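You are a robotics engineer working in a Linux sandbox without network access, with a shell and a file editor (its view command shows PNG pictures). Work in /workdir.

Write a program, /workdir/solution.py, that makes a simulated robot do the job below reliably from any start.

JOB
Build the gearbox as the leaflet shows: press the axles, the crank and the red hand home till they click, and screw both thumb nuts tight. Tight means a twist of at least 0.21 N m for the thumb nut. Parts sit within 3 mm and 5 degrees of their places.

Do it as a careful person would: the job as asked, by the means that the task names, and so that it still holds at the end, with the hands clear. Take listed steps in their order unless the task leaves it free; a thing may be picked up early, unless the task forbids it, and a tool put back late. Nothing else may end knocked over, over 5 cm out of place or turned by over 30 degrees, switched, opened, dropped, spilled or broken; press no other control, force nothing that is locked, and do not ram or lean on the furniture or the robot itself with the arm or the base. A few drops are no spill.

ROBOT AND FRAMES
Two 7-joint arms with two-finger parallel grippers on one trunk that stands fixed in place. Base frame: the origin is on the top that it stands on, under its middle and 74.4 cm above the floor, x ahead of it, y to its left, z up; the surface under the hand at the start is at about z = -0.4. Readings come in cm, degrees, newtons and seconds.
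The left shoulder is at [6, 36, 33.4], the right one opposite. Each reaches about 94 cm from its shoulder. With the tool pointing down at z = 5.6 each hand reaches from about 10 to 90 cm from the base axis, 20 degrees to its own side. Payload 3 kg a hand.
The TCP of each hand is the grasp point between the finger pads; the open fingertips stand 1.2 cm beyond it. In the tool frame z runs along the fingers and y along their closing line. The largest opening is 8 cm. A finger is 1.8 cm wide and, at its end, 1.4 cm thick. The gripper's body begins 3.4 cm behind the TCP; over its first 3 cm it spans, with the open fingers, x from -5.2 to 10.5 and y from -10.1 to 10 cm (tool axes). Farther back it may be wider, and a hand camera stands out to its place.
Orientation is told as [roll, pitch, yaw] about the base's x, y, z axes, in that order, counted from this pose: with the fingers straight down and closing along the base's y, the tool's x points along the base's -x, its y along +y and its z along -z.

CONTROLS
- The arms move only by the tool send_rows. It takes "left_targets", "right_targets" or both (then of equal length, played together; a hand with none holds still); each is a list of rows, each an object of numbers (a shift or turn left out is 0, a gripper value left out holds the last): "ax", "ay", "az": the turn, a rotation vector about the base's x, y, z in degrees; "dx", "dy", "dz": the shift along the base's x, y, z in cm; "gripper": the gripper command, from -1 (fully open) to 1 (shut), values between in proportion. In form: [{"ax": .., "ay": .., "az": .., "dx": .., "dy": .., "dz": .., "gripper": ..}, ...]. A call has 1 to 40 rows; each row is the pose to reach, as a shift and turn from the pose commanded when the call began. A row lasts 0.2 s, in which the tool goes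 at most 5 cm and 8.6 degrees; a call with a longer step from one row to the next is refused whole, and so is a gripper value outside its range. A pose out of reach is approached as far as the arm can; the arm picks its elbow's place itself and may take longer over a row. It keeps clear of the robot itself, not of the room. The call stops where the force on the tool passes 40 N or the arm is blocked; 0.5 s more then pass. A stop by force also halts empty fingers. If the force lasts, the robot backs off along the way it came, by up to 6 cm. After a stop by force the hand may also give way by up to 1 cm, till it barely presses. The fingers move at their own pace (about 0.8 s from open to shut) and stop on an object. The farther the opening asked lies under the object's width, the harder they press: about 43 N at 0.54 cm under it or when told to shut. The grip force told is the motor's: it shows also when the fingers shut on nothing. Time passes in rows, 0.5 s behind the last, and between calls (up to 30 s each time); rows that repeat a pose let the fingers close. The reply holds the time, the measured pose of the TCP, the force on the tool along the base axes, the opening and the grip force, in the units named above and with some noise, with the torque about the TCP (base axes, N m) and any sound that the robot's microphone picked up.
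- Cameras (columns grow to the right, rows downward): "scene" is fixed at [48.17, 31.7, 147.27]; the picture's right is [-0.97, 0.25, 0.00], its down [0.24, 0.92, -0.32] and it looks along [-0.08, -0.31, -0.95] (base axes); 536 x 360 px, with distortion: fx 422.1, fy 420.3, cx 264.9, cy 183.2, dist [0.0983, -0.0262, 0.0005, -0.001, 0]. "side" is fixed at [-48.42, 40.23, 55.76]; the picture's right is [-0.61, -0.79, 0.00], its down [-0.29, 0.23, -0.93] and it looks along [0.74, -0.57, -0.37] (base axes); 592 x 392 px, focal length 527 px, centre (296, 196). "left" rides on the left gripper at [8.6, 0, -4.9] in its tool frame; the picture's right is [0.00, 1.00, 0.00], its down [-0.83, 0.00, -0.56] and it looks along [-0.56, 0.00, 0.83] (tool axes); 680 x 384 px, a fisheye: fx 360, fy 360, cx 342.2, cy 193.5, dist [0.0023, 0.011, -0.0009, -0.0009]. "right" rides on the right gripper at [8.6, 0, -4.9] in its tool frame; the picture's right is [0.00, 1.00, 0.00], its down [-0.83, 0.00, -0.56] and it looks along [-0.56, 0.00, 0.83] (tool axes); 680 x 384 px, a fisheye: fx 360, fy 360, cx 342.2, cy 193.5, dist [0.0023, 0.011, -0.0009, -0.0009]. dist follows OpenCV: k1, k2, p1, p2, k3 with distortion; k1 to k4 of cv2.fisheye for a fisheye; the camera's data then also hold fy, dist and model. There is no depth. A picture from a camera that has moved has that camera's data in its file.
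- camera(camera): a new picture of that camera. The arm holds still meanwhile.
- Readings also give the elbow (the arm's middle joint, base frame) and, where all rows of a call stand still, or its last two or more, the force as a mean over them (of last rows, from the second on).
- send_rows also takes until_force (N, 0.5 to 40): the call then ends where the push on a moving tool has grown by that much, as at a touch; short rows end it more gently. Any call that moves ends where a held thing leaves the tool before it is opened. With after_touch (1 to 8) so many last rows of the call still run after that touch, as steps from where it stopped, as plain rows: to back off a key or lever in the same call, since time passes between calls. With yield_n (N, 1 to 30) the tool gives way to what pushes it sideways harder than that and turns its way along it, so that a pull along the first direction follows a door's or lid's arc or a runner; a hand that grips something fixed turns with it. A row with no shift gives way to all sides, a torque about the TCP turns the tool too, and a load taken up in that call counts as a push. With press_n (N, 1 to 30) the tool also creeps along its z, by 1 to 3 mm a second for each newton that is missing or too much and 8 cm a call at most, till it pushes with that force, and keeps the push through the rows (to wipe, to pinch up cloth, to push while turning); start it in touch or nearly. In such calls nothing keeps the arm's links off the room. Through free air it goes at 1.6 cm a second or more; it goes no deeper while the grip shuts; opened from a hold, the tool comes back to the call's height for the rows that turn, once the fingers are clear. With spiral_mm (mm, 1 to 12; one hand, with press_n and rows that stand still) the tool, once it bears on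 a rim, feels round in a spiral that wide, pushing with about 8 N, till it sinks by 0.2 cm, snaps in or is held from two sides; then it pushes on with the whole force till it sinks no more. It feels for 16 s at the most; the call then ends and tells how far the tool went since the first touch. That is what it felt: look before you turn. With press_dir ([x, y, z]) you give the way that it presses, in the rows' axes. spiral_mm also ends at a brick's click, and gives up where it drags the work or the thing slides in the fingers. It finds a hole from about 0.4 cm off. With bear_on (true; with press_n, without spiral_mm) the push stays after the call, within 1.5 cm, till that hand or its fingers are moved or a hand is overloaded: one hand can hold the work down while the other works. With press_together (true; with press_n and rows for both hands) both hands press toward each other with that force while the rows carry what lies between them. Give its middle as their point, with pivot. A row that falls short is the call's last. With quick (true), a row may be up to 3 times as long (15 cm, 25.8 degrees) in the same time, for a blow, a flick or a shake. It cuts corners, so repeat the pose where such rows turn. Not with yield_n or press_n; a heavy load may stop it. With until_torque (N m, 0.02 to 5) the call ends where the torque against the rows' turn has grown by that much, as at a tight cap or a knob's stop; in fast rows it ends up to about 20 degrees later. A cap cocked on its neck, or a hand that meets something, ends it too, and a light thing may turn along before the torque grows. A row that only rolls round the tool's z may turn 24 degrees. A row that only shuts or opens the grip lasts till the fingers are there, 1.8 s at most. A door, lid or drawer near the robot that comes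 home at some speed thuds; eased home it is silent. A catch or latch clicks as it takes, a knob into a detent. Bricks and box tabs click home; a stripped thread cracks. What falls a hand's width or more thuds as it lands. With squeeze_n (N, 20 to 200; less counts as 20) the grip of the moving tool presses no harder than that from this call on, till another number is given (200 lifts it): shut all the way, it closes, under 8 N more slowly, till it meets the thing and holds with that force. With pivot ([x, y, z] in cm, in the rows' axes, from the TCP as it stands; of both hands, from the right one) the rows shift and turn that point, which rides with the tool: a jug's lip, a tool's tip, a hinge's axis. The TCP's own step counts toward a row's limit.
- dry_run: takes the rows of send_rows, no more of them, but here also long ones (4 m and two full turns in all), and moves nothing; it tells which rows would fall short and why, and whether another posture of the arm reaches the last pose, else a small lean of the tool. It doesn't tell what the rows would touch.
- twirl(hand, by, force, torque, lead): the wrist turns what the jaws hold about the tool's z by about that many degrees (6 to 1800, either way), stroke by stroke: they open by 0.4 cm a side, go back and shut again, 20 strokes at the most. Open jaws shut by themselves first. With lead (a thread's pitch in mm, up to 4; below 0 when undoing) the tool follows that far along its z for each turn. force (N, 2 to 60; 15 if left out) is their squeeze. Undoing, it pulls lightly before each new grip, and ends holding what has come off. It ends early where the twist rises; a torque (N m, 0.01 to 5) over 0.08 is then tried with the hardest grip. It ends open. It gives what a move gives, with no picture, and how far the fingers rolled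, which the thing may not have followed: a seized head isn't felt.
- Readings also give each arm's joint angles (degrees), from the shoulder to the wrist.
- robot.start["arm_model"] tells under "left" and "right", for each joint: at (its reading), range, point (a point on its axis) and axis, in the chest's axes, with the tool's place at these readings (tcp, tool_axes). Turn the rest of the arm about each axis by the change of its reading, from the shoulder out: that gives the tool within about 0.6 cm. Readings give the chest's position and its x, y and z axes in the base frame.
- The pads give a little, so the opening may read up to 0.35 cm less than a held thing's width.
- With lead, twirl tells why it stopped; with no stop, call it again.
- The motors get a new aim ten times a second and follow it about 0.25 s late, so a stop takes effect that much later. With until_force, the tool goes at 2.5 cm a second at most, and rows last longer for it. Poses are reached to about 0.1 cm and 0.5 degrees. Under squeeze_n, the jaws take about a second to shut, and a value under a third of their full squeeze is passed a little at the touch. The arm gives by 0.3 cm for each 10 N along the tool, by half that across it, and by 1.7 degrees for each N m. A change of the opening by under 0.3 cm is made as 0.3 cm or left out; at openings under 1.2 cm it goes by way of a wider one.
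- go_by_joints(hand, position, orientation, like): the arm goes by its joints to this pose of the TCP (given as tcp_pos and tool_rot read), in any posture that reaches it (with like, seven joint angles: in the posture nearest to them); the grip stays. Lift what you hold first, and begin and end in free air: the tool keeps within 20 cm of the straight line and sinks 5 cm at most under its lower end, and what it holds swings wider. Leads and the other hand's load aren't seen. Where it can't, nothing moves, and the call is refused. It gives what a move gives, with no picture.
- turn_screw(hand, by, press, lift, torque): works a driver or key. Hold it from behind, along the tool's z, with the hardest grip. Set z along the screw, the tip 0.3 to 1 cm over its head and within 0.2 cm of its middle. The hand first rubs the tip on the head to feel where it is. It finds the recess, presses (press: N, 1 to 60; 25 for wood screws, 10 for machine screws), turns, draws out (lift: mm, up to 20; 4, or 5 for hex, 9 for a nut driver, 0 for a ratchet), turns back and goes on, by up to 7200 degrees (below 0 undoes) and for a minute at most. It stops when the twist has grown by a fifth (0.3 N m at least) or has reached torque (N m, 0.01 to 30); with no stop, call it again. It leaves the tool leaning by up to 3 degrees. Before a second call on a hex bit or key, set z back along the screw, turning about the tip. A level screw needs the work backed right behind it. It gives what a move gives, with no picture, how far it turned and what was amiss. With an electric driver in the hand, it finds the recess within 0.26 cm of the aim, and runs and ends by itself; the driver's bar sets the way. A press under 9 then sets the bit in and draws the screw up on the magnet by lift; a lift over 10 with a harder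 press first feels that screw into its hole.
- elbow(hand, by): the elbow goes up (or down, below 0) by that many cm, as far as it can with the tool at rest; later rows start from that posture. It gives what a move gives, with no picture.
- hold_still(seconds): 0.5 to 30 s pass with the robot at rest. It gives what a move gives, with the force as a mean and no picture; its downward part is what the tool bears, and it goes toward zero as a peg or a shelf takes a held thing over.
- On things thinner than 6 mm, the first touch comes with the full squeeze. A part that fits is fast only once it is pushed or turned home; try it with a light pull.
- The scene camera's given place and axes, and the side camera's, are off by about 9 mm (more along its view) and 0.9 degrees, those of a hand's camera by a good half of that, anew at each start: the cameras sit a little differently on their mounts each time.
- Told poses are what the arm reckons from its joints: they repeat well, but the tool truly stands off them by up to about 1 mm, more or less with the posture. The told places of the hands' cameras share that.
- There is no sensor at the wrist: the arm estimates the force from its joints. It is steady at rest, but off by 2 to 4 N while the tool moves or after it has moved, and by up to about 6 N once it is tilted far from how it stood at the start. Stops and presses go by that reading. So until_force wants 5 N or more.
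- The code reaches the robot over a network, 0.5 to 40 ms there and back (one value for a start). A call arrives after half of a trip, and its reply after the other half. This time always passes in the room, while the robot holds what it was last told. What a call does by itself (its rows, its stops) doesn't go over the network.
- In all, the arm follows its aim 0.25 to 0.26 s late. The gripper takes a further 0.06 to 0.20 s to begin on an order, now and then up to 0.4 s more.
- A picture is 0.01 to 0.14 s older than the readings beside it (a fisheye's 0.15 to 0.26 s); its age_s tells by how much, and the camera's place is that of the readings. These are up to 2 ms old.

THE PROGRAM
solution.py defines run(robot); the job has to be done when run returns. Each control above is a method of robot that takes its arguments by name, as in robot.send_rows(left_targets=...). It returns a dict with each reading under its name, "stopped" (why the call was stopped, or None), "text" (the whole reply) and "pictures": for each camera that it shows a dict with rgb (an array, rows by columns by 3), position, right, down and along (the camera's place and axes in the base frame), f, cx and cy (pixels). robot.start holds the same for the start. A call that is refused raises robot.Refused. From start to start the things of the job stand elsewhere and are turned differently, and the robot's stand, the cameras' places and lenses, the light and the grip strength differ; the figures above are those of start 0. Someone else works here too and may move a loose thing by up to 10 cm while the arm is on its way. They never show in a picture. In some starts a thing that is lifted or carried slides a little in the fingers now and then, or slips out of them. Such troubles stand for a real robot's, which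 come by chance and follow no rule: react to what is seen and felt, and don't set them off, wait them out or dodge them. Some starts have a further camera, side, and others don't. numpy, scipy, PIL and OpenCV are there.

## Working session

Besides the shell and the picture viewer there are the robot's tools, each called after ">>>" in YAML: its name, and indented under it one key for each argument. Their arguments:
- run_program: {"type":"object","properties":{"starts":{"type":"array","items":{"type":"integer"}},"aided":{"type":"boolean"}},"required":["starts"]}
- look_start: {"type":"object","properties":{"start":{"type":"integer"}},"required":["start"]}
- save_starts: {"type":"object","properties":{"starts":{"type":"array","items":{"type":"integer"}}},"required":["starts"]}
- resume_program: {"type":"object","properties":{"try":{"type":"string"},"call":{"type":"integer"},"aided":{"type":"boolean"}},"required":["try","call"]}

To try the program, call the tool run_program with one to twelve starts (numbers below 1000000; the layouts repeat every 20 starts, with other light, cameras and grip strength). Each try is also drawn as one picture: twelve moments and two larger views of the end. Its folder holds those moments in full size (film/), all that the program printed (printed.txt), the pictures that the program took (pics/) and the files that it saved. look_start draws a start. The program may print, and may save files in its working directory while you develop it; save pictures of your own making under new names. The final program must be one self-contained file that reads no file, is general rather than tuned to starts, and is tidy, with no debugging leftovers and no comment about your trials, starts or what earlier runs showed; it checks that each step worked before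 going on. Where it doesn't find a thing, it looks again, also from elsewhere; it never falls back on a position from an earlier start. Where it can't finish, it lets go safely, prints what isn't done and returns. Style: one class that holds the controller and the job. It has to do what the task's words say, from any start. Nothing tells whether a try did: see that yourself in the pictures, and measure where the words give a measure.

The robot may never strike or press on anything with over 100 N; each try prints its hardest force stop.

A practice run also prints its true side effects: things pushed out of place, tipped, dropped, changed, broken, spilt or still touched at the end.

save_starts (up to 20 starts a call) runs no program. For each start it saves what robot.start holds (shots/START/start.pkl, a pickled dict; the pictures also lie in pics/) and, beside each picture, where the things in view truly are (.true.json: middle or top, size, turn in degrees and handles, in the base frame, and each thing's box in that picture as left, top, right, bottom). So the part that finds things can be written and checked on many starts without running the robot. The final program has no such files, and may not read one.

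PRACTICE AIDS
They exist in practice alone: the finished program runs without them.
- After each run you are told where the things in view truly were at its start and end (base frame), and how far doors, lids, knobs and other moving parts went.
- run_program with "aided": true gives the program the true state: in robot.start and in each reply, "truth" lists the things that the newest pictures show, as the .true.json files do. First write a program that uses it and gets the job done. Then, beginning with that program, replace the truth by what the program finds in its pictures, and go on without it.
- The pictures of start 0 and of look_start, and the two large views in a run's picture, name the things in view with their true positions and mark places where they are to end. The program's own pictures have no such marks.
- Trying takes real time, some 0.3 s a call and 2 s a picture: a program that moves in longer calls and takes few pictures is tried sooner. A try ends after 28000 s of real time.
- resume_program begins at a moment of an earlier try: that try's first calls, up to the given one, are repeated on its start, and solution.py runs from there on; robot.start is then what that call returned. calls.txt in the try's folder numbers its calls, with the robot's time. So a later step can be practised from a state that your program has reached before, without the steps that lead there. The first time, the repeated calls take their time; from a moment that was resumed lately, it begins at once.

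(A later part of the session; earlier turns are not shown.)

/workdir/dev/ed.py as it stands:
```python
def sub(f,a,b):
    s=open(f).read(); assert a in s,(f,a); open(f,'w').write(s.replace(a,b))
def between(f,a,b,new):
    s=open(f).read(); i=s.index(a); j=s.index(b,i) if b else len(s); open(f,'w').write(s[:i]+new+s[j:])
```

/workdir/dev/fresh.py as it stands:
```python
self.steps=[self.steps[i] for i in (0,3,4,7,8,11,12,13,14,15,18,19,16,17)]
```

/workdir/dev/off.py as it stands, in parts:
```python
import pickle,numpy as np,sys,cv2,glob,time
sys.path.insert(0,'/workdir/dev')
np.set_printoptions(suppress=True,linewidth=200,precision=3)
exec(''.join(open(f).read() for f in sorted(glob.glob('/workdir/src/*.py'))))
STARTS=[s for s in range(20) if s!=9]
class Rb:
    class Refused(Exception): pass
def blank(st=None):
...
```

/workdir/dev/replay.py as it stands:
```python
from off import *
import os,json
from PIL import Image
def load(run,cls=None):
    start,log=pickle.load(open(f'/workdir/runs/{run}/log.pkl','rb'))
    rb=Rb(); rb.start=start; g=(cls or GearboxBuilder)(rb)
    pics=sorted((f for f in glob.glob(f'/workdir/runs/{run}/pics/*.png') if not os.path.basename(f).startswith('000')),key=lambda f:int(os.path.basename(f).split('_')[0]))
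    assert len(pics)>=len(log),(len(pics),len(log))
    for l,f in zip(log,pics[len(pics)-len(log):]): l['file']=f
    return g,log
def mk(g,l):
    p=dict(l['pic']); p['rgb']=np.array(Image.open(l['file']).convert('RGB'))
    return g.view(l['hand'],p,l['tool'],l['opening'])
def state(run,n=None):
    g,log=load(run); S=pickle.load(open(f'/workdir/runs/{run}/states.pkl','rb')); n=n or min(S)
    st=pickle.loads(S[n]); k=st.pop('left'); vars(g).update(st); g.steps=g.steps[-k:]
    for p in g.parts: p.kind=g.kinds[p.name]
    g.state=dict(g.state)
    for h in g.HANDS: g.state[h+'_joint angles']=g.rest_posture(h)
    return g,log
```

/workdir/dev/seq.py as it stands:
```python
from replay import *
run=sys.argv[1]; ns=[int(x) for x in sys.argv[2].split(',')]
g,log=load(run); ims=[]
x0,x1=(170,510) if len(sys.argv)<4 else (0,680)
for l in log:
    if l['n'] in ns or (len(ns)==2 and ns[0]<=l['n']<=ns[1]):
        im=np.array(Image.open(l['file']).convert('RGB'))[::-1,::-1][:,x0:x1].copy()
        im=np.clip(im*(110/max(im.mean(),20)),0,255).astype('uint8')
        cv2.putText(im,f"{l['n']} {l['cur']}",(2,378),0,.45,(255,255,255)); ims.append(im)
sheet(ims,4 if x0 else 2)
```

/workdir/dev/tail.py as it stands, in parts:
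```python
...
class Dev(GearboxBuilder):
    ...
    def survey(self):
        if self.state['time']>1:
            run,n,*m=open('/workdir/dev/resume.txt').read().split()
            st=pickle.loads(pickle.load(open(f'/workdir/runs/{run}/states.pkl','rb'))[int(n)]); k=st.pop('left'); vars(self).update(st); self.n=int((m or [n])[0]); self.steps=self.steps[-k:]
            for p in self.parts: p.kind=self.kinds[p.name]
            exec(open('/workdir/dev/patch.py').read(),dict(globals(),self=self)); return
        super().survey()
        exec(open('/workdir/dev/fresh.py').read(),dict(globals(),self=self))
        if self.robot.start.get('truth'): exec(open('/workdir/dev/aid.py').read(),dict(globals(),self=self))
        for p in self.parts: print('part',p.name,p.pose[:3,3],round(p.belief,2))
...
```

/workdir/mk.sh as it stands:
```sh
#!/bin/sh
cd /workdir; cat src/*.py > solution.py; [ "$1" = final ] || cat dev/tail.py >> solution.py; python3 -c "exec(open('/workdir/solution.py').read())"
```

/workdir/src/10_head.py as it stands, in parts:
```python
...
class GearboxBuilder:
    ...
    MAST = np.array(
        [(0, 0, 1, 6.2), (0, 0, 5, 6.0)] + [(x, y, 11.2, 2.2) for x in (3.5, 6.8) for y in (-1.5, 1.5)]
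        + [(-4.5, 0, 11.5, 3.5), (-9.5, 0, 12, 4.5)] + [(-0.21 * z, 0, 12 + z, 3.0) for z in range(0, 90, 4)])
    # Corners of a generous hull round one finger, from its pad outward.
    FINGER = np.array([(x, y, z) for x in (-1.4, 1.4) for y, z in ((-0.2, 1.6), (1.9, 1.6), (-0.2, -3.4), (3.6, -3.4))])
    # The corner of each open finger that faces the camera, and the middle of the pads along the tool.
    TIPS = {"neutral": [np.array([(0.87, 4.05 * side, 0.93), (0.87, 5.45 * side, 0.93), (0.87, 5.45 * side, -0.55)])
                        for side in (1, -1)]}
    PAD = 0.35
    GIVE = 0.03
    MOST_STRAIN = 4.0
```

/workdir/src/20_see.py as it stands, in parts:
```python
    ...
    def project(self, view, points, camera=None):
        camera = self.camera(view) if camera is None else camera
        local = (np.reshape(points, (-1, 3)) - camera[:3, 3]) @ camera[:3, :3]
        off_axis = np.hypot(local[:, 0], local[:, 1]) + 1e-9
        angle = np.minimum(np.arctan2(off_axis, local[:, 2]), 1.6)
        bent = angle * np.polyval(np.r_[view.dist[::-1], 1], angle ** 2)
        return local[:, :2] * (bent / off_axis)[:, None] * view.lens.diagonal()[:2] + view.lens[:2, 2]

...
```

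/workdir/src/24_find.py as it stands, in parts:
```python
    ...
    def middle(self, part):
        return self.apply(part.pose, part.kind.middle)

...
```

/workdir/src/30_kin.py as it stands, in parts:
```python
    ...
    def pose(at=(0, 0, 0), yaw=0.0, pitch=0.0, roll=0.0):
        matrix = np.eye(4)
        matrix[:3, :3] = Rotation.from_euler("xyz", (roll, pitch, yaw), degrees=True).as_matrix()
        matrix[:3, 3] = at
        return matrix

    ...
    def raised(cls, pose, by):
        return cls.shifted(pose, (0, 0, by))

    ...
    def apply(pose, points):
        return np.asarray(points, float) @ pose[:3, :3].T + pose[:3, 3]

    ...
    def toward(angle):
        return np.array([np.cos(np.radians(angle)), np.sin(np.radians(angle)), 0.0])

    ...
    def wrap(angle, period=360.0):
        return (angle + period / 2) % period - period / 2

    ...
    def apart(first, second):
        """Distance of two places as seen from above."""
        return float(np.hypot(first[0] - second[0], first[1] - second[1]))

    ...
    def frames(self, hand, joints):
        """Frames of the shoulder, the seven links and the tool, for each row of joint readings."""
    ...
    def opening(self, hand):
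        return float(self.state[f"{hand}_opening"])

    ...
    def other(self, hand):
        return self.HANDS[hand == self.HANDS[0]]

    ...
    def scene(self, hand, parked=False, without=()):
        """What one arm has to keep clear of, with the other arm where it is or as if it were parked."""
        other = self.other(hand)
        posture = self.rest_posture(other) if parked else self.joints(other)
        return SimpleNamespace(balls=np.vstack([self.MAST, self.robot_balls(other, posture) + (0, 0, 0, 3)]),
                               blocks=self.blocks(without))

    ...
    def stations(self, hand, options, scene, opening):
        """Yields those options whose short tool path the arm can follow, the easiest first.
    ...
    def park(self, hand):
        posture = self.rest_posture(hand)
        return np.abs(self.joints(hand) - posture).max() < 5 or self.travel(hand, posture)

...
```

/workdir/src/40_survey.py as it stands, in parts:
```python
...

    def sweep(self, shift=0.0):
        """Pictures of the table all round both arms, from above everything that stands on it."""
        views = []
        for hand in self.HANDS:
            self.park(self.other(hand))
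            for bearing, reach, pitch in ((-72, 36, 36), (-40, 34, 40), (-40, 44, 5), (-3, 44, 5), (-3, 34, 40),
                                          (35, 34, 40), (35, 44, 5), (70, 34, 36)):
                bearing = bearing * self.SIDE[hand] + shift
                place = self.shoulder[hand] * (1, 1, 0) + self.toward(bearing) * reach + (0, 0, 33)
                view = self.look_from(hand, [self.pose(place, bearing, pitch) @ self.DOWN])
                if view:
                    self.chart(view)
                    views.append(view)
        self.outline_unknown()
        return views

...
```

>>> run_program:
  starts: [10,18]
  aided: true

```text
start 10: the program ran to its end; ended at 150 s after 114 calls; force stops 0; side effects: none; picture: runs/026_start10/film.png
truly, at the start (base frame, cm): gearbox base middle [31.2, 8.5, 4.6], turned -80.0 degrees; short brass collar middle [32.6, -13.4, -0.3], turned -131.0 degrees; short brass collar middle [17.5, 20.5, -0.3], turned 146.0 degrees; medium brass collar middle [58.5, -25.0, 0.3], turned 107.0 degrees; tall brass collar middle [20.3, 2.8, 0.8], turned 133.0 degrees; input pinion middle [45.9, 26.4, 2.7], turned -102.0 degrees; double gear middle [9.4, 8.7, 1.4], turned -10.0 degrees; double gear middle [42.6, 39.4, 0.8], turned -84.0 degrees; output gear middle [40.4, -36.9, 1.9], turned -12.0 degrees; pillar sleeve middle [53.1, 19.2, 1.9], turned -18.0 degrees; pillar sleeve middle [48.3, -6.8, 1.9], turned 48.0 degrees; wooden bridge middle [41.5, 9.7, -0.3], turned -85.0 degrees; scale ring middle [47.4, -15.6, -0.3], turned -177.0 degrees; steel axle middle [26.3, 47.2, 3.6], turned -161.0 degrees; steel axle middle [27.6, 43.4, 3.6], turned -161.0 degrees; steel axle middle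 [29.0, 39.6, 3.6], turned -161.0 degrees
truly, at the end (base frame, cm): gearbox base middle [31.2, 8.5, 4.6], turned -80.0 degrees; short brass collar middle [32.6, -13.4, -0.3], turned -131.0 degrees; short brass collar middle [17.5, 20.5, -0.3], turned 146.0 degrees; medium brass collar middle [58.5, -25.0, 0.3], turned 107.0 degrees; tall brass collar middle [20.3, 2.8, 0.8], turned 133.0 degrees; input pinion middle [45.9, 26.4, 2.7], turned -102.0 degrees; double gear middle [9.4, 8.7, 1.4], turned -10.0 degrees; double gear middle [42.6, 39.4, 0.8], turned -84.0 degrees; output gear middle [40.4, -36.9, 1.9], turned -12.0 degrees; pillar sleeve middle [53.1, 19.2, 1.9], turned -18.0 degrees; pillar sleeve middle [48.3, -6.8, 1.9], turned 48.0 degrees; wooden bridge middle [41.5, 9.7, -0.3], turned -85.0 degrees; scale ring middle [47.4, -15.6, -0.3], turned -177.0 degrees; steel axle middle [26.3, 47.2, 3.6], turned -161.0 degrees; steel axle middle [27.6, 43.4, 3.6], turned -161.0 degrees; steel axle middle [29.0, 39.6, 3.6], turned -161.0 degrees

start 18: the program ran to its end; ended at 477 s after 371 calls; force stops 0; side effects: none; picture: runs/026_start18/film.png
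truly, at the start (base frame, cm): gearbox base middle [28.2, -10.3, 5.3], turned -87.0 degrees; short brass collar middle [19.6, -26.9, 0.4], turned 50.0 degrees; short brass collar middle [39.5, -34.4, 0.4], turned -10.0 degrees; medium brass collar middle [19.1, -55.1, 1.0], turned 98.0 degrees; tall brass collar middle [28.6, -36.4, 1.5], turned 38.0 degrees; input pinion middle [46.6, 4.6, 3.4], turned 110.0 degrees; double gear middle [60.1, -26.7, 2.1], turned 35.0 degrees; double gear middle [11.4, 22.1, 1.5], turned 31.0 degrees; output gear middle [11.2, -15.5, 2.6], turned -5.0 degrees; pillar sleeve middle [16.7, 5.3, 2.6], turned -157.0 degrees; pillar sleeve middle [44.6, -10.6, 2.6], turned 45.0 degrees; wooden bridge middle [37.3, -5.7, 0.4], turned -88.0 degrees; scale ring middle [30.8, -50.4, 0.4], turned -69.0 degrees; steel axle middle [23.4, 25.1, 4.3], turned -177.0 degrees; steel axle middle [23.6, 21.1, 4.3], turned -177.0 degrees; steel axle middle [23.8, 17.1, 4.3], turned -177.0 degrees
truly, at the end (base frame, cm): gearbox base middle [28.2, -10.3, 5.3], turned -87.0 degrees; short brass collar middle [19.6, -26.9, 0.4], turned 50.0 degrees; short brass collar middle [27.8, -2.1, 2.4], turned 98.0 degrees; medium brass collar middle [19.1, -55.1, 1.0], turned 98.0 degrees; tall brass collar middle [28.6, -18.5, 3.5], turned 41.0 degrees; input pinion middle [27.7, -2.2, 6.4], turned 102.0 degrees; double gear middle [60.1, -26.7, 2.1], turned 35.0 degrees; double gear middle [11.4, 22.1, 1.5], turned 31.0 degrees; output gear middle [28.6, -18.5, 7.8], turned 158.0 degrees; pillar sleeve middle [28.9, -24.7, 4.6], turned 166.0 degrees; pillar sleeve middle [27.4, 4.2, 4.6], turned -9.0 degrees; wooden bridge middle [28.2, -10.2, 7.8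], turned -87.0 degrees; scale ring middle [28.3, -42.2, 0.4], turned -69.0 degrees; steel axle middle [23.4, 25.1, 4.3], turned -177.0 degrees; steel axle middle [23.6, 21.1, 4.3], turned -177.0 degrees; steel axle middle [27.7, -2.1, 4.5], turned -162.0 degrees
```

```bash
cd /workdir && grep -v "^ *$" runs/026_start10/printed.txt | tail -42 | cut -c1-190; echo; grep -v "^ *$" runs/026_start18/printed.txt | tail -48 | cut -c1-190 | head -24
```

```text
    #93 look ([29.0, 39.6, 3.6], -161.0, 0, [-0.2, 7.3])
Setback: the axle slipped out
  pick axle right [30.21 35.93 -0.21] cost 0.71 [ 45.  49.  29.  86.  -6.  38. -57.]
    #94 r send  [29.79 16.45 10.35] [ -0.1 -20.   70.1] F [0.8 0.1 0.1] Tz 0.39 op 2.6 0.0  
    #95 r go_b  [32.17 21.93 17.43] [ -0.1 -20.   70.1] F [-0.2  0.9  0.6] Tz 0.1 op 2.6 0.0  
    #96 r go_b  [31.01 34.7  12.72] [ -0.3 -20.1 124.9] F [-0.7 -0.1  1.7] Tz 0.33 op 2.6 0.0  
    #98 look ([29.0, 39.6, 3.6], -161.0, 0, [-0.2, 7.3])
Setback: the axle is not where it was
  pick axle right [30.21 35.93 -0.21] cost 0.66 [ 45.  49.  29.  86.  -6.  38. -57.]
    #99 r send  [31.04 34.67 12.71] [ -0.3 -20.1 124.7] F [-0.7 -0.1  1.6] Tz 0.31 op 2.6 0.1  
    #100 r go_b  [31.04 34.67 12.71] [ -0.3 -20.1 124.7] F [-0.7 -0.1  1.6] Tz 0.31 op 2.6 0.0  
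    #102 look ([29.0, 39.6, 3.6], -161.0, 0, [-0.2, 7.3])
Setback: the axle is not where it was
  pick axle right [30.21 35.93 -0.21] cost 0.66 [ 45.  49.  29.  86.  -6.  38. -57.]
    #103 r send  [31.04 34.67 12.71] [ -0.3 -20.1 124.7] F [-0.7 -0.1  1.6] Tz 0.31 op 2.6 0.1  
    #104 r go_b  [31.04 34.68 12.71] [ -0.3 -20.1 124.7] F [-0.7 -0.1  1.6] Tz 0.31 op 2.6 0.1  
    #106 look ([29.0, 39.6, 3.6], -161.0, 0, [-0.2, 7.3])
Setback: the axle is not where it was
  pick axle right [30.21 35.93 -0.21] cost 0.66 [ 45.  49.  29.  86.  -6.  38. -57.]
    #107 r send  [31.04 34.67 12.71] [ -0.3 -20.1 124.7] F [-0.7 -0.1  1.6] Tz 0.32 op 2.6 0.1  
    #108 r go_b  [31.04 34.67 12.71] [ -0.3 -20.1 124.7] F [-0.7 -0.1  1.6] Tz 0.32 op 2.6 0.2  
    #110 look ([29.0, 39.6, 3.6], -161.0, 0, [-0.2, 7.3])
Setback: the axle is not where it was
  pick axle right [30.21 35.93 -0.21] cost 0.66 [ 45.  49.  29.  86.  -6.  38. -57.]
    #111 r send  [31.04 34.68 12.71] [ -0.3 -20.1 124.7] F [-0.8 -0.1  1.5] Tz 0.33 op 2.6 0.1  
    #112 r go_b  [31.04 34.67 12.71] [ -0.3 -20.1 124.7] F [-0.7 -0.1  1.5] Tz 0.32 op 2.6 0.1  
    #114 look ([29.0, 39.6, 3.6], -161.0, 0, [-0.2, 7.3])
Setback: the axle is not where it was
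Traceback (most recent call last):
  File "solution.py", line 1186, in run
    try: g.build()
         ~~~~~~~^^
  File "solution.py", line 1107, in build
    self.do_step(self.steps[0])
    ~~~~~~~~~~~~^^^^^^^^^^^^^^^
  File "solution.py", line 1163, in do_step
    print('STEP',self.n,step.name,step.x,'t',self.state['time'],'real',round(time.time()-self.t0),'base',self.base.pose[:3,3],round(self.heading(self.base.pose[:3,0]),2)); return super().do_
                                                                                                                                                                                   ~~~~~~~~~~~
  File "solution.py", line 1102, in do_step
    raise self.Setback("no way")
<run_path>.GearboxBuilder.Setback: no way
END real 168

    #341 r go_b  [ 32.12 -51.05   8.24] [ -0.2  20.  -28.2] F [-1.8 -2.  -0.9] Tz -0.29 op 6.83 0.1  
    #343 look ([30.8, -50.4, 0.4], -69.0, 0, [-0.1, 0.8])
    #344 r send  [ 30.99 -50.55   4.48] [ -0.2  20.  -28.1] F [-2.4 -0.9 -1. ] Tz -0.05 op 6.83 0.1  
    #345 r send {'until_force': 12} [ 30.95 -50.54   1.47] [ -0.2  20.  -28.2] F [-2.9 -1.6  1.9] Tz -0.18 op 6.83 0.1  
    #346 r send {'squeeze_n': 200} [ 30.94 -50.53   1.47] [ -0.2  20.  -28.2] F [-3.  -1.5  1.9] Tz -0.17 op 0.0 22.8  
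    #348 look ([28.3, -42.2, 0.4], -69.0, 0, [-0.1, 0.8])
    #349 r send  [ 30.93 -50.51   4.44] [ -0.2  20.  -28.1] F [-0.8 -2.2 -1.8] Tz -0.07 op 0.0 23.3  
    #350 r send  [ 32.22 -51.17   8.27] [ -0.2  20.  -28.2] F [-3.5 -0.7 -2.1] Tz -0.26 op 0.0 22.6  
Setback: the ring is not in the fingers
  pick ring right [ 30.88 -50.47  -0.08] cost 0.43 [-18.   2. -12. 160.  -0.  38.  -1.]
    #351 r send  [ 32.22 -51.16   8.23] [ -0.2  20.  -28.2] F [-3.4 -0.6 -2.2] Tz -0.26 op 6.75 0.1  
    #352 r go_b  [ 32.22 -51.16   8.23] [ -0.2  20.  -28.2] F [-3.5 -0.7 -2.1] Tz -0.26 op 6.75 0.0  
    #354 look ([28.3, -42.2, 0.4], -69.0, 0, [-0.1, 0.8])
Setback: the ring is not where it was
  pick ring right [ 30.88 -50.47  -0.08] cost 0.43 [-18.   2. -12. 160.  -0.  38.  -1.]
    #355 r send  [ 32.22 -51.16   8.23] [ -0.2  20.  -28.2] F [-3.4 -0.6 -2.2] Tz -0.25 op 6.75 0.0  
    #356 r go_b  [ 32.22 -51.16   8.23] [ -0.2  20.  -28.2] F [-3.4 -0.8 -2.2] Tz -0.26 op 6.75 0.1  
    #358 look ([28.3, -42.2, 0.4], -69.0, 0, [-0.1, 0.8])
Setback: the ring is not where it was
  pick ring right [ 30.88 -50.47  -0.08] cost 0.43 [-18.   2. -12. 160.  -0.  38.  -1.]
    #359 r send  [ 32.22 -51.16   8.23] [ -0.2  20.  -28.2] F [-3.4 -0.6 -2.1] Tz -0.26 op 6.75 0.1  
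    #360 r go_b  [ 32.22 -51.16   8.23] [ -0.2  20.  -28.2] F [-3.5 -0.6 -2. ] Tz -0.25 op 6.75 0.1  
    #362 look ([28.3, -42.2, 0.4], -69.0, 0, [-0.1, 0.8])
Setback: the ring is not where it was
```

```bash
cd /workdir && grep -v "^ *$" runs/026_start10/printed.txt | sed -n '/^part base/,/#93 look/p' | cut -c1-190; cd dev; python3 seq.py 026_start10 85,98 w; python3 - <<'E'
from replay import *
g,log=load('026_start10')
for l in log[-8:-3]: print(l['n'],[(t['centre'],t['tilt']) for t in l['truth'] if 'axle' in t['name']])
E
```

```text
part base [31.26  8.55 -0.77] 0.8
part bridge [41.53  9.71 -0.79] 0.84
part green gear [ 40.47 -36.88  -0.77] 0.82
part blue gear [42.62 39.44 -0.78] 0.79
part holder [28.45 41.26 -0.81] 0.79
part ring [ 47.51 -15.6   -0.76] 0.76
part white gear [ 9.52  8.7  -0.78] 0.74
part pinion [45.97 26.5  -0.78] 0.74
part red hand [ 58.03 -12.49  -0.77] 0.74
part nut [11.63 20.74 -0.77] 0.73
part crank [41.14 55.95  0.34] 0.7
part nut [ 10.8  -12.07  -0.76] 0.69
part sleeve [53.17 19.31 -0.78] 0.57
part sleeve [48.37 -6.8  -0.78] 0.57
part axle [30.47 35.61 -0.21] 0.79
part axle [29.12 39.38 -0.21] 0.79
part axle [27.77 43.15 -0.21] 0.79
part axle [26.43 46.91 -0.21] 0.79
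part short collar [ 32.6  -13.4   -0.77] 1
part short collar [17.5  20.5  -0.77] 1
part medium collar [ 58.5  -25.    -0.77] 1
part tall collar [20.3   2.8  -0.77] 1
STEP 76 axle -8.175 t 94.9 real 105 base [31.26  8.55 -0.77] -80.01
  pick axle right [30.47 35.61 -0.21] cost 0.75 [ 45.  49.  29.  87.  -6.  38. -58.]
    #77 r send  [ 31.53 -36.02  69.34] [ 0.  10.2  0. ] F [ 0.3  0.1 -0.2] Tz 0.11 op 2.55 0.0  
    #78 l go_b  [31.53 36.02 69.34] [0.  9.8 0.1] F [2.7 0.6 0.9] Tz 0.02 op 8.0 0.1  
    #79 r go_b  [55.49 -1.21 45.34] [ 0.1  2.  65.8] F [-0.4  0.9  0.5] Tz 0.12 op 2.55 0.1  
    #80 r go_b  [31.3  34.4  12.71] [  0.1 -20.  124.6] F [ 0.1 -0.7 -0.5] Tz 0.27 op 2.55 0.0  
    #82 look ([29.0, 39.6, 3.6], -161.0, 0, [-0.2, 7.3])
    #83 r send  [30.3  35.79  8.89] [  0.1 -20.  124.6] F [-1.   1.   1.6] Tz 0.2 op 2.55 0.1  
    #84 r send {'until_force': 12} [30.32 35.82  5.9 ] [  0.1 -20.  124.6] F [-0.4  0.2 -0.1] Tz 0.36 op 2.55 0.0  
    #85 r send {'squeeze_n': 200} [30.32 35.81  5.91] [  0.1 -20.  124.6] F [-0.3  0.3  0.2] Tz 0.35 op 0.78 31.8  
    #87 look ([29.0, 39.6, 3.6], -161.0, 0, [-0.2, 7.3])
    #88 r send  [30.27 35.87  8.96] [  0.1 -20.  124.6] F [-0.6  0.1  0.9] Tz -0.01 op 0.78 32.3  
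    #89 r send  [31.06 34.65 12.68] [  0.2 -20.  124.6] F [ 0.3  0.1 -0.2] Tz 0.34 op 0.78 31.8  
  picked at [30.21 35.93 -0.21] belief 0.85 held [1.95 0.   5.79]
    #90 r go_b  [34.8  27.35 17.39] [ -0.2 -20.1  69.9] F [-0.2  0.3  0.6] Tz 0.09 op 0.78 32.2  
    #91 r go_b  [29.79 16.41 10.32] [ -0.1 -20.   70.1] F [ 0.6 -0.1  0.2] Tz 0.39 op 0.78 0.2  
    #93 look ([29.0, 39.6, 3.6], -161.0, 0, [-0.2, 7.3])
82 [([26.3, 47.2, 3.6], 0), ([27.6, 43.4, 3.6], 0), ([29.0, 39.6, 3.6], 0)]
87 [([26.3, 47.2, 3.6], 0), ([27.6, 43.4, 3.6], 0), ([29.0, 39.6, 3.6], 0)]
93 [([26.3, 47.2, 3.6], 0), ([27.6, 43.4, 3.6], 0), ([29.0, 39.6, 3.6], 0)]
98 [([26.3, 47.2, 3.6], 0), ([27.6, 43.4, 3.6], 0), ([29.0, 39.6, 3.6], 0)]
102 [([26.3, 47.2, 3.6], 0), ([27.6, 43.4, 3.6], 0), ([29.0, 39.6, 3.6], 0)]
```

View /workdir/v/a.png

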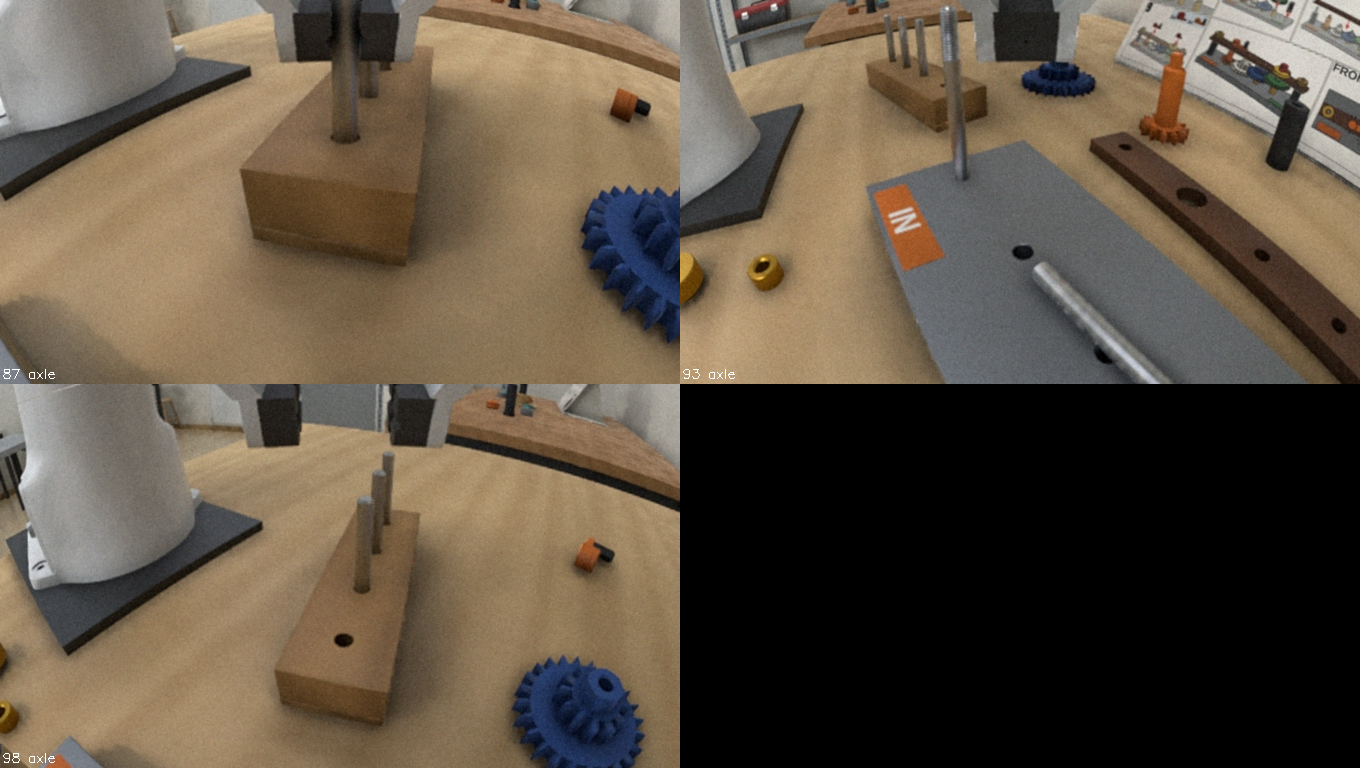

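```bash
cd /workdir && python3 - <<'E'
exec(open('dev/ed.py').read())
sub('src/40_survey.py','    def sweep(self','''    def inspect(self, place, count, height=14.0):
        """Pictures of a place from just above everything that stands there, each from another side."""
        views, bearings = [], list(range(0, 360, 20))
        for hand in sorted(self.HANDS, key=lambda hand: abs(self.apart(place, self.shoulder[hand]) - 42)):
            mount = np.linalg.inv(self.raised(self.DOWN, 0)) @ self.pose(self.CAMERA)
            while len(views) < count:
                options = []
                for bearing, pitch, (slant, extra) in product(bearings, (0, -20, 25), ((34, 0), (45, 2), (25, 8))):
                    tool = self.pose(yaw=bearing, pitch=pitch) @ self.DOWN
                    eye = self.apply(tool, self.CAMERA) + (0, 0, self.table + height + extra)
                    spot = place - self.toward(bearing) * (eye[2] - place[2]) * np.tan(np.radians(slant - pitch / 2))
                    tool[:3, 3] = (*(spot - eye)[:2], self.table + height + extra)
                    options.append(SimpleNamespace(way=[tool], bearing=bearing, cost=abs(pitch) / 40 + extra / 8))
                station = next(self.stations(hand, options, self.scene(hand, True), self.opening(hand)), None)
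                if not (station and self.park(self.other(hand)) and self.travel(hand, station.joints)):
                    break
                views.append(self.look(hand))
                bearings = [bearing for bearing in bearings if abs(self.wrap(bearing - station.bearing)) > 70]
        return views

    def sweep(self''')
sub('src/40_survey.py','            mount = np.linalg.inv(self.raised(self.DOWN, 0)) @ self.pose(self.CAMERA)\n','')
sub('src/10_head.py','    PAD = 0.35\n','    CAMERA = (8.6, 0, -4.9)\n    PAD = 0.35\n')
sub('dev/tail.py',"        super().survey()\n","        try: super().survey()\n        except Exception: print(traceback.format_exc())\n")
open('dev/fresh.py','w').write("""import pickle
self.states[self.n]=pickle.dumps(dict({k:getattr(self,k) for k in 'parts base seating table wood margin free walls tints'.split()},left=len(self.steps)))
self.steps=[]
T={(t['name'],round(t['centre'][0]),round(t['centre'][1])):t for l in self.log for t in l['truth'] or [] if t['name'] not in ('steel axle','gearbox base','leaflet','wooden bridge','output gear','input pinion') and not(t['name']=='double gear' and t['size'][2]<4)}
for t in sorted(T.values(),key=lambda t:t['centre'][1]):
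    self.cur=SimpleNamespace(name=t['name']); print('INSPECT',t['name'],t['centre'],len(self.inspect(np.array(t['centre']),2 if 'collar' in t['name'] or 'crank' in t['name'] else 1)))
""")
E
./mk.sh; cd dev; python3 - <<'E'
from replay import *
g,log=state('026_start10')
T={(t['name'],round(t['centre'][0]),round(t['centre'][1])):t for l in log for t in l['truth'] or []}
for k,t in T.items():
    if k[0] not in ('steel axle',): print(k,t['size'],t['tilt'])
v=mk(g,log[5])
def travel(h,j,load=()):
    g.state[h+'_joint angles']=j; g.last=g.frames(h,j)[0,-1]; return True
g.travel=travel
def look(h):
    cam=g.last@np.linalg.inv(v.tool)@v.told; return h,g.project(v,P,cam).round(),np.linalg.norm(cam[:3,3]-P).round(),g.last[2,2].round(2)
g.look=look
for k,t in list(T.items())[:8]:
    P=np.array(t['centre']); t0=time.time(); print(k,g.inspect(P,3),round(time.time()-t0,1))
E
```

```text
('gearbox base', 31, 8) [33.0, 10.0, 10.8] 0
('short brass collar', 33, -13) [1.8, 1.8, 1.0] 0
('short brass collar', 18, 20) [1.8, 1.8, 1.0] 0
('medium brass collar', 58, -25) [1.8, 1.8, 2.1] 0
('tall brass collar', 20, 3) [1.8, 1.8, 3.2] 0
('input pinion', 46, 26) [4.2, 4.2, 6.9] 0
('double gear', 9, 9) [7.7, 7.7, 4.3] 0
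('double gear', 43, 39) [7.7, 7.7, 3.2] 0
('output gear', 40, -37) [7.7, 7.7, 5.3] 0
('pillar sleeve', 53, 19) [2.2, 2.2, 5.4] 0
('pillar sleeve', 48, -7) [2.2, 2.2, 5.4] 0
('wooden bridge', 42, 10) [33.0, 3.2, 1.0] 0
('scale ring', 47, -16) [5.0, 5.0, 0.9] 0
('gearbox base', 31, 8) [('left', array([[342., 191.]]), np.float64(16.0), np.float64(-1.0)), ('left', array([[342., 191.]]), np.float64(16.0), np.float64(-1.0)), ('left', array([[342., 191.]]), np.float64(16.0), np.float64(-1.0))] 0.3
('short brass collar', 33, -13) [('right', array([[342., 191.]]), np.float64(22.0), np.float64(-1.0)), ('right', array([[342., 191.]]), np.float64(22.0), np.float64(-1.0)), ('right', array([[342., 191.]]), np.float64(22.0), np.float64(-1.0))] 0.3
('short brass collar', 18, 20) [('right', array([[342., 191.]]), np.float64(22.0), np.float64(-1.0)), ('right', array([[342., 260.]]), np.float64(29.0), np.float64(-1.0)), ('right', array([[342., 270.]]), np.float64(23.0), np.float64(-0.91))] 0.3
('medium brass collar', 58, -25) [('right', array([[342., 191.]]), np.float64(21.0), np.float64(-1.0)), ('right', array([[342., 191.]]), np.float64(21.0), np.float64(-1.0)), ('right', array([[342., 191.]]), np.float64(21.0), np.float64(-1.0))] 0.3
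('tall brass collar', 20, 3) [('right', array([[342., 191.]]), np.float64(21.0), np.float64(-1.0)), ('right', array([[342., 191.]]), np.float64(21.0), np.float64(-1.0)), ('right', array([[342., 191.]]), np.float64(21.0), np.float64(-1.0))] 0.3
('input pinion', 46, 26) [('left', array([[342., 191.]]), np.float64(19.0), np.float64(-1.0)), ('left', array([[342., 191.]]), np.float64(19.0), np.float64(-1.0)), ('left', array([[342., 191.]]), np.float64(19.0), np.float64(-1.0))] 0.3
('double gear', 9, 9) [('right', array([[342., 260.]]), np.float64(26.0), np.float64(-1.0)), ('right', array([[342., 191.]]), np.float64(20.0), np.float64(-1.0)), ('right', array([[342., 270.]]), np.float64(21.0), np.float64(-0.91))] 0.3
('double gear', 43, 39) [('left', array([[342., 191.]]), np.float64(21.0), np.float64(-1.0)), ('left', array([[342., 191.]]), np.float64(21.0), np.float64(-1.0)), ('left', array([[342., 191.]]), np.float64(21.0), np.float64(-1.0))] 0.3
```

```bash
cd /workdir && python3 - <<'E'
exec(open('dev/ed.py').read())
sub('dev/fresh.py',"for t in sorted(T.values(),","T.update({i:dict(name=p.name,centre=self.middle(p)) for i,p in enumerate(self.parts) if p.name in ('nut','crank','red hand','holder')})\nfor t in sorted(T.values(),")
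E
./mk.sh
```

```text
(no output)
```

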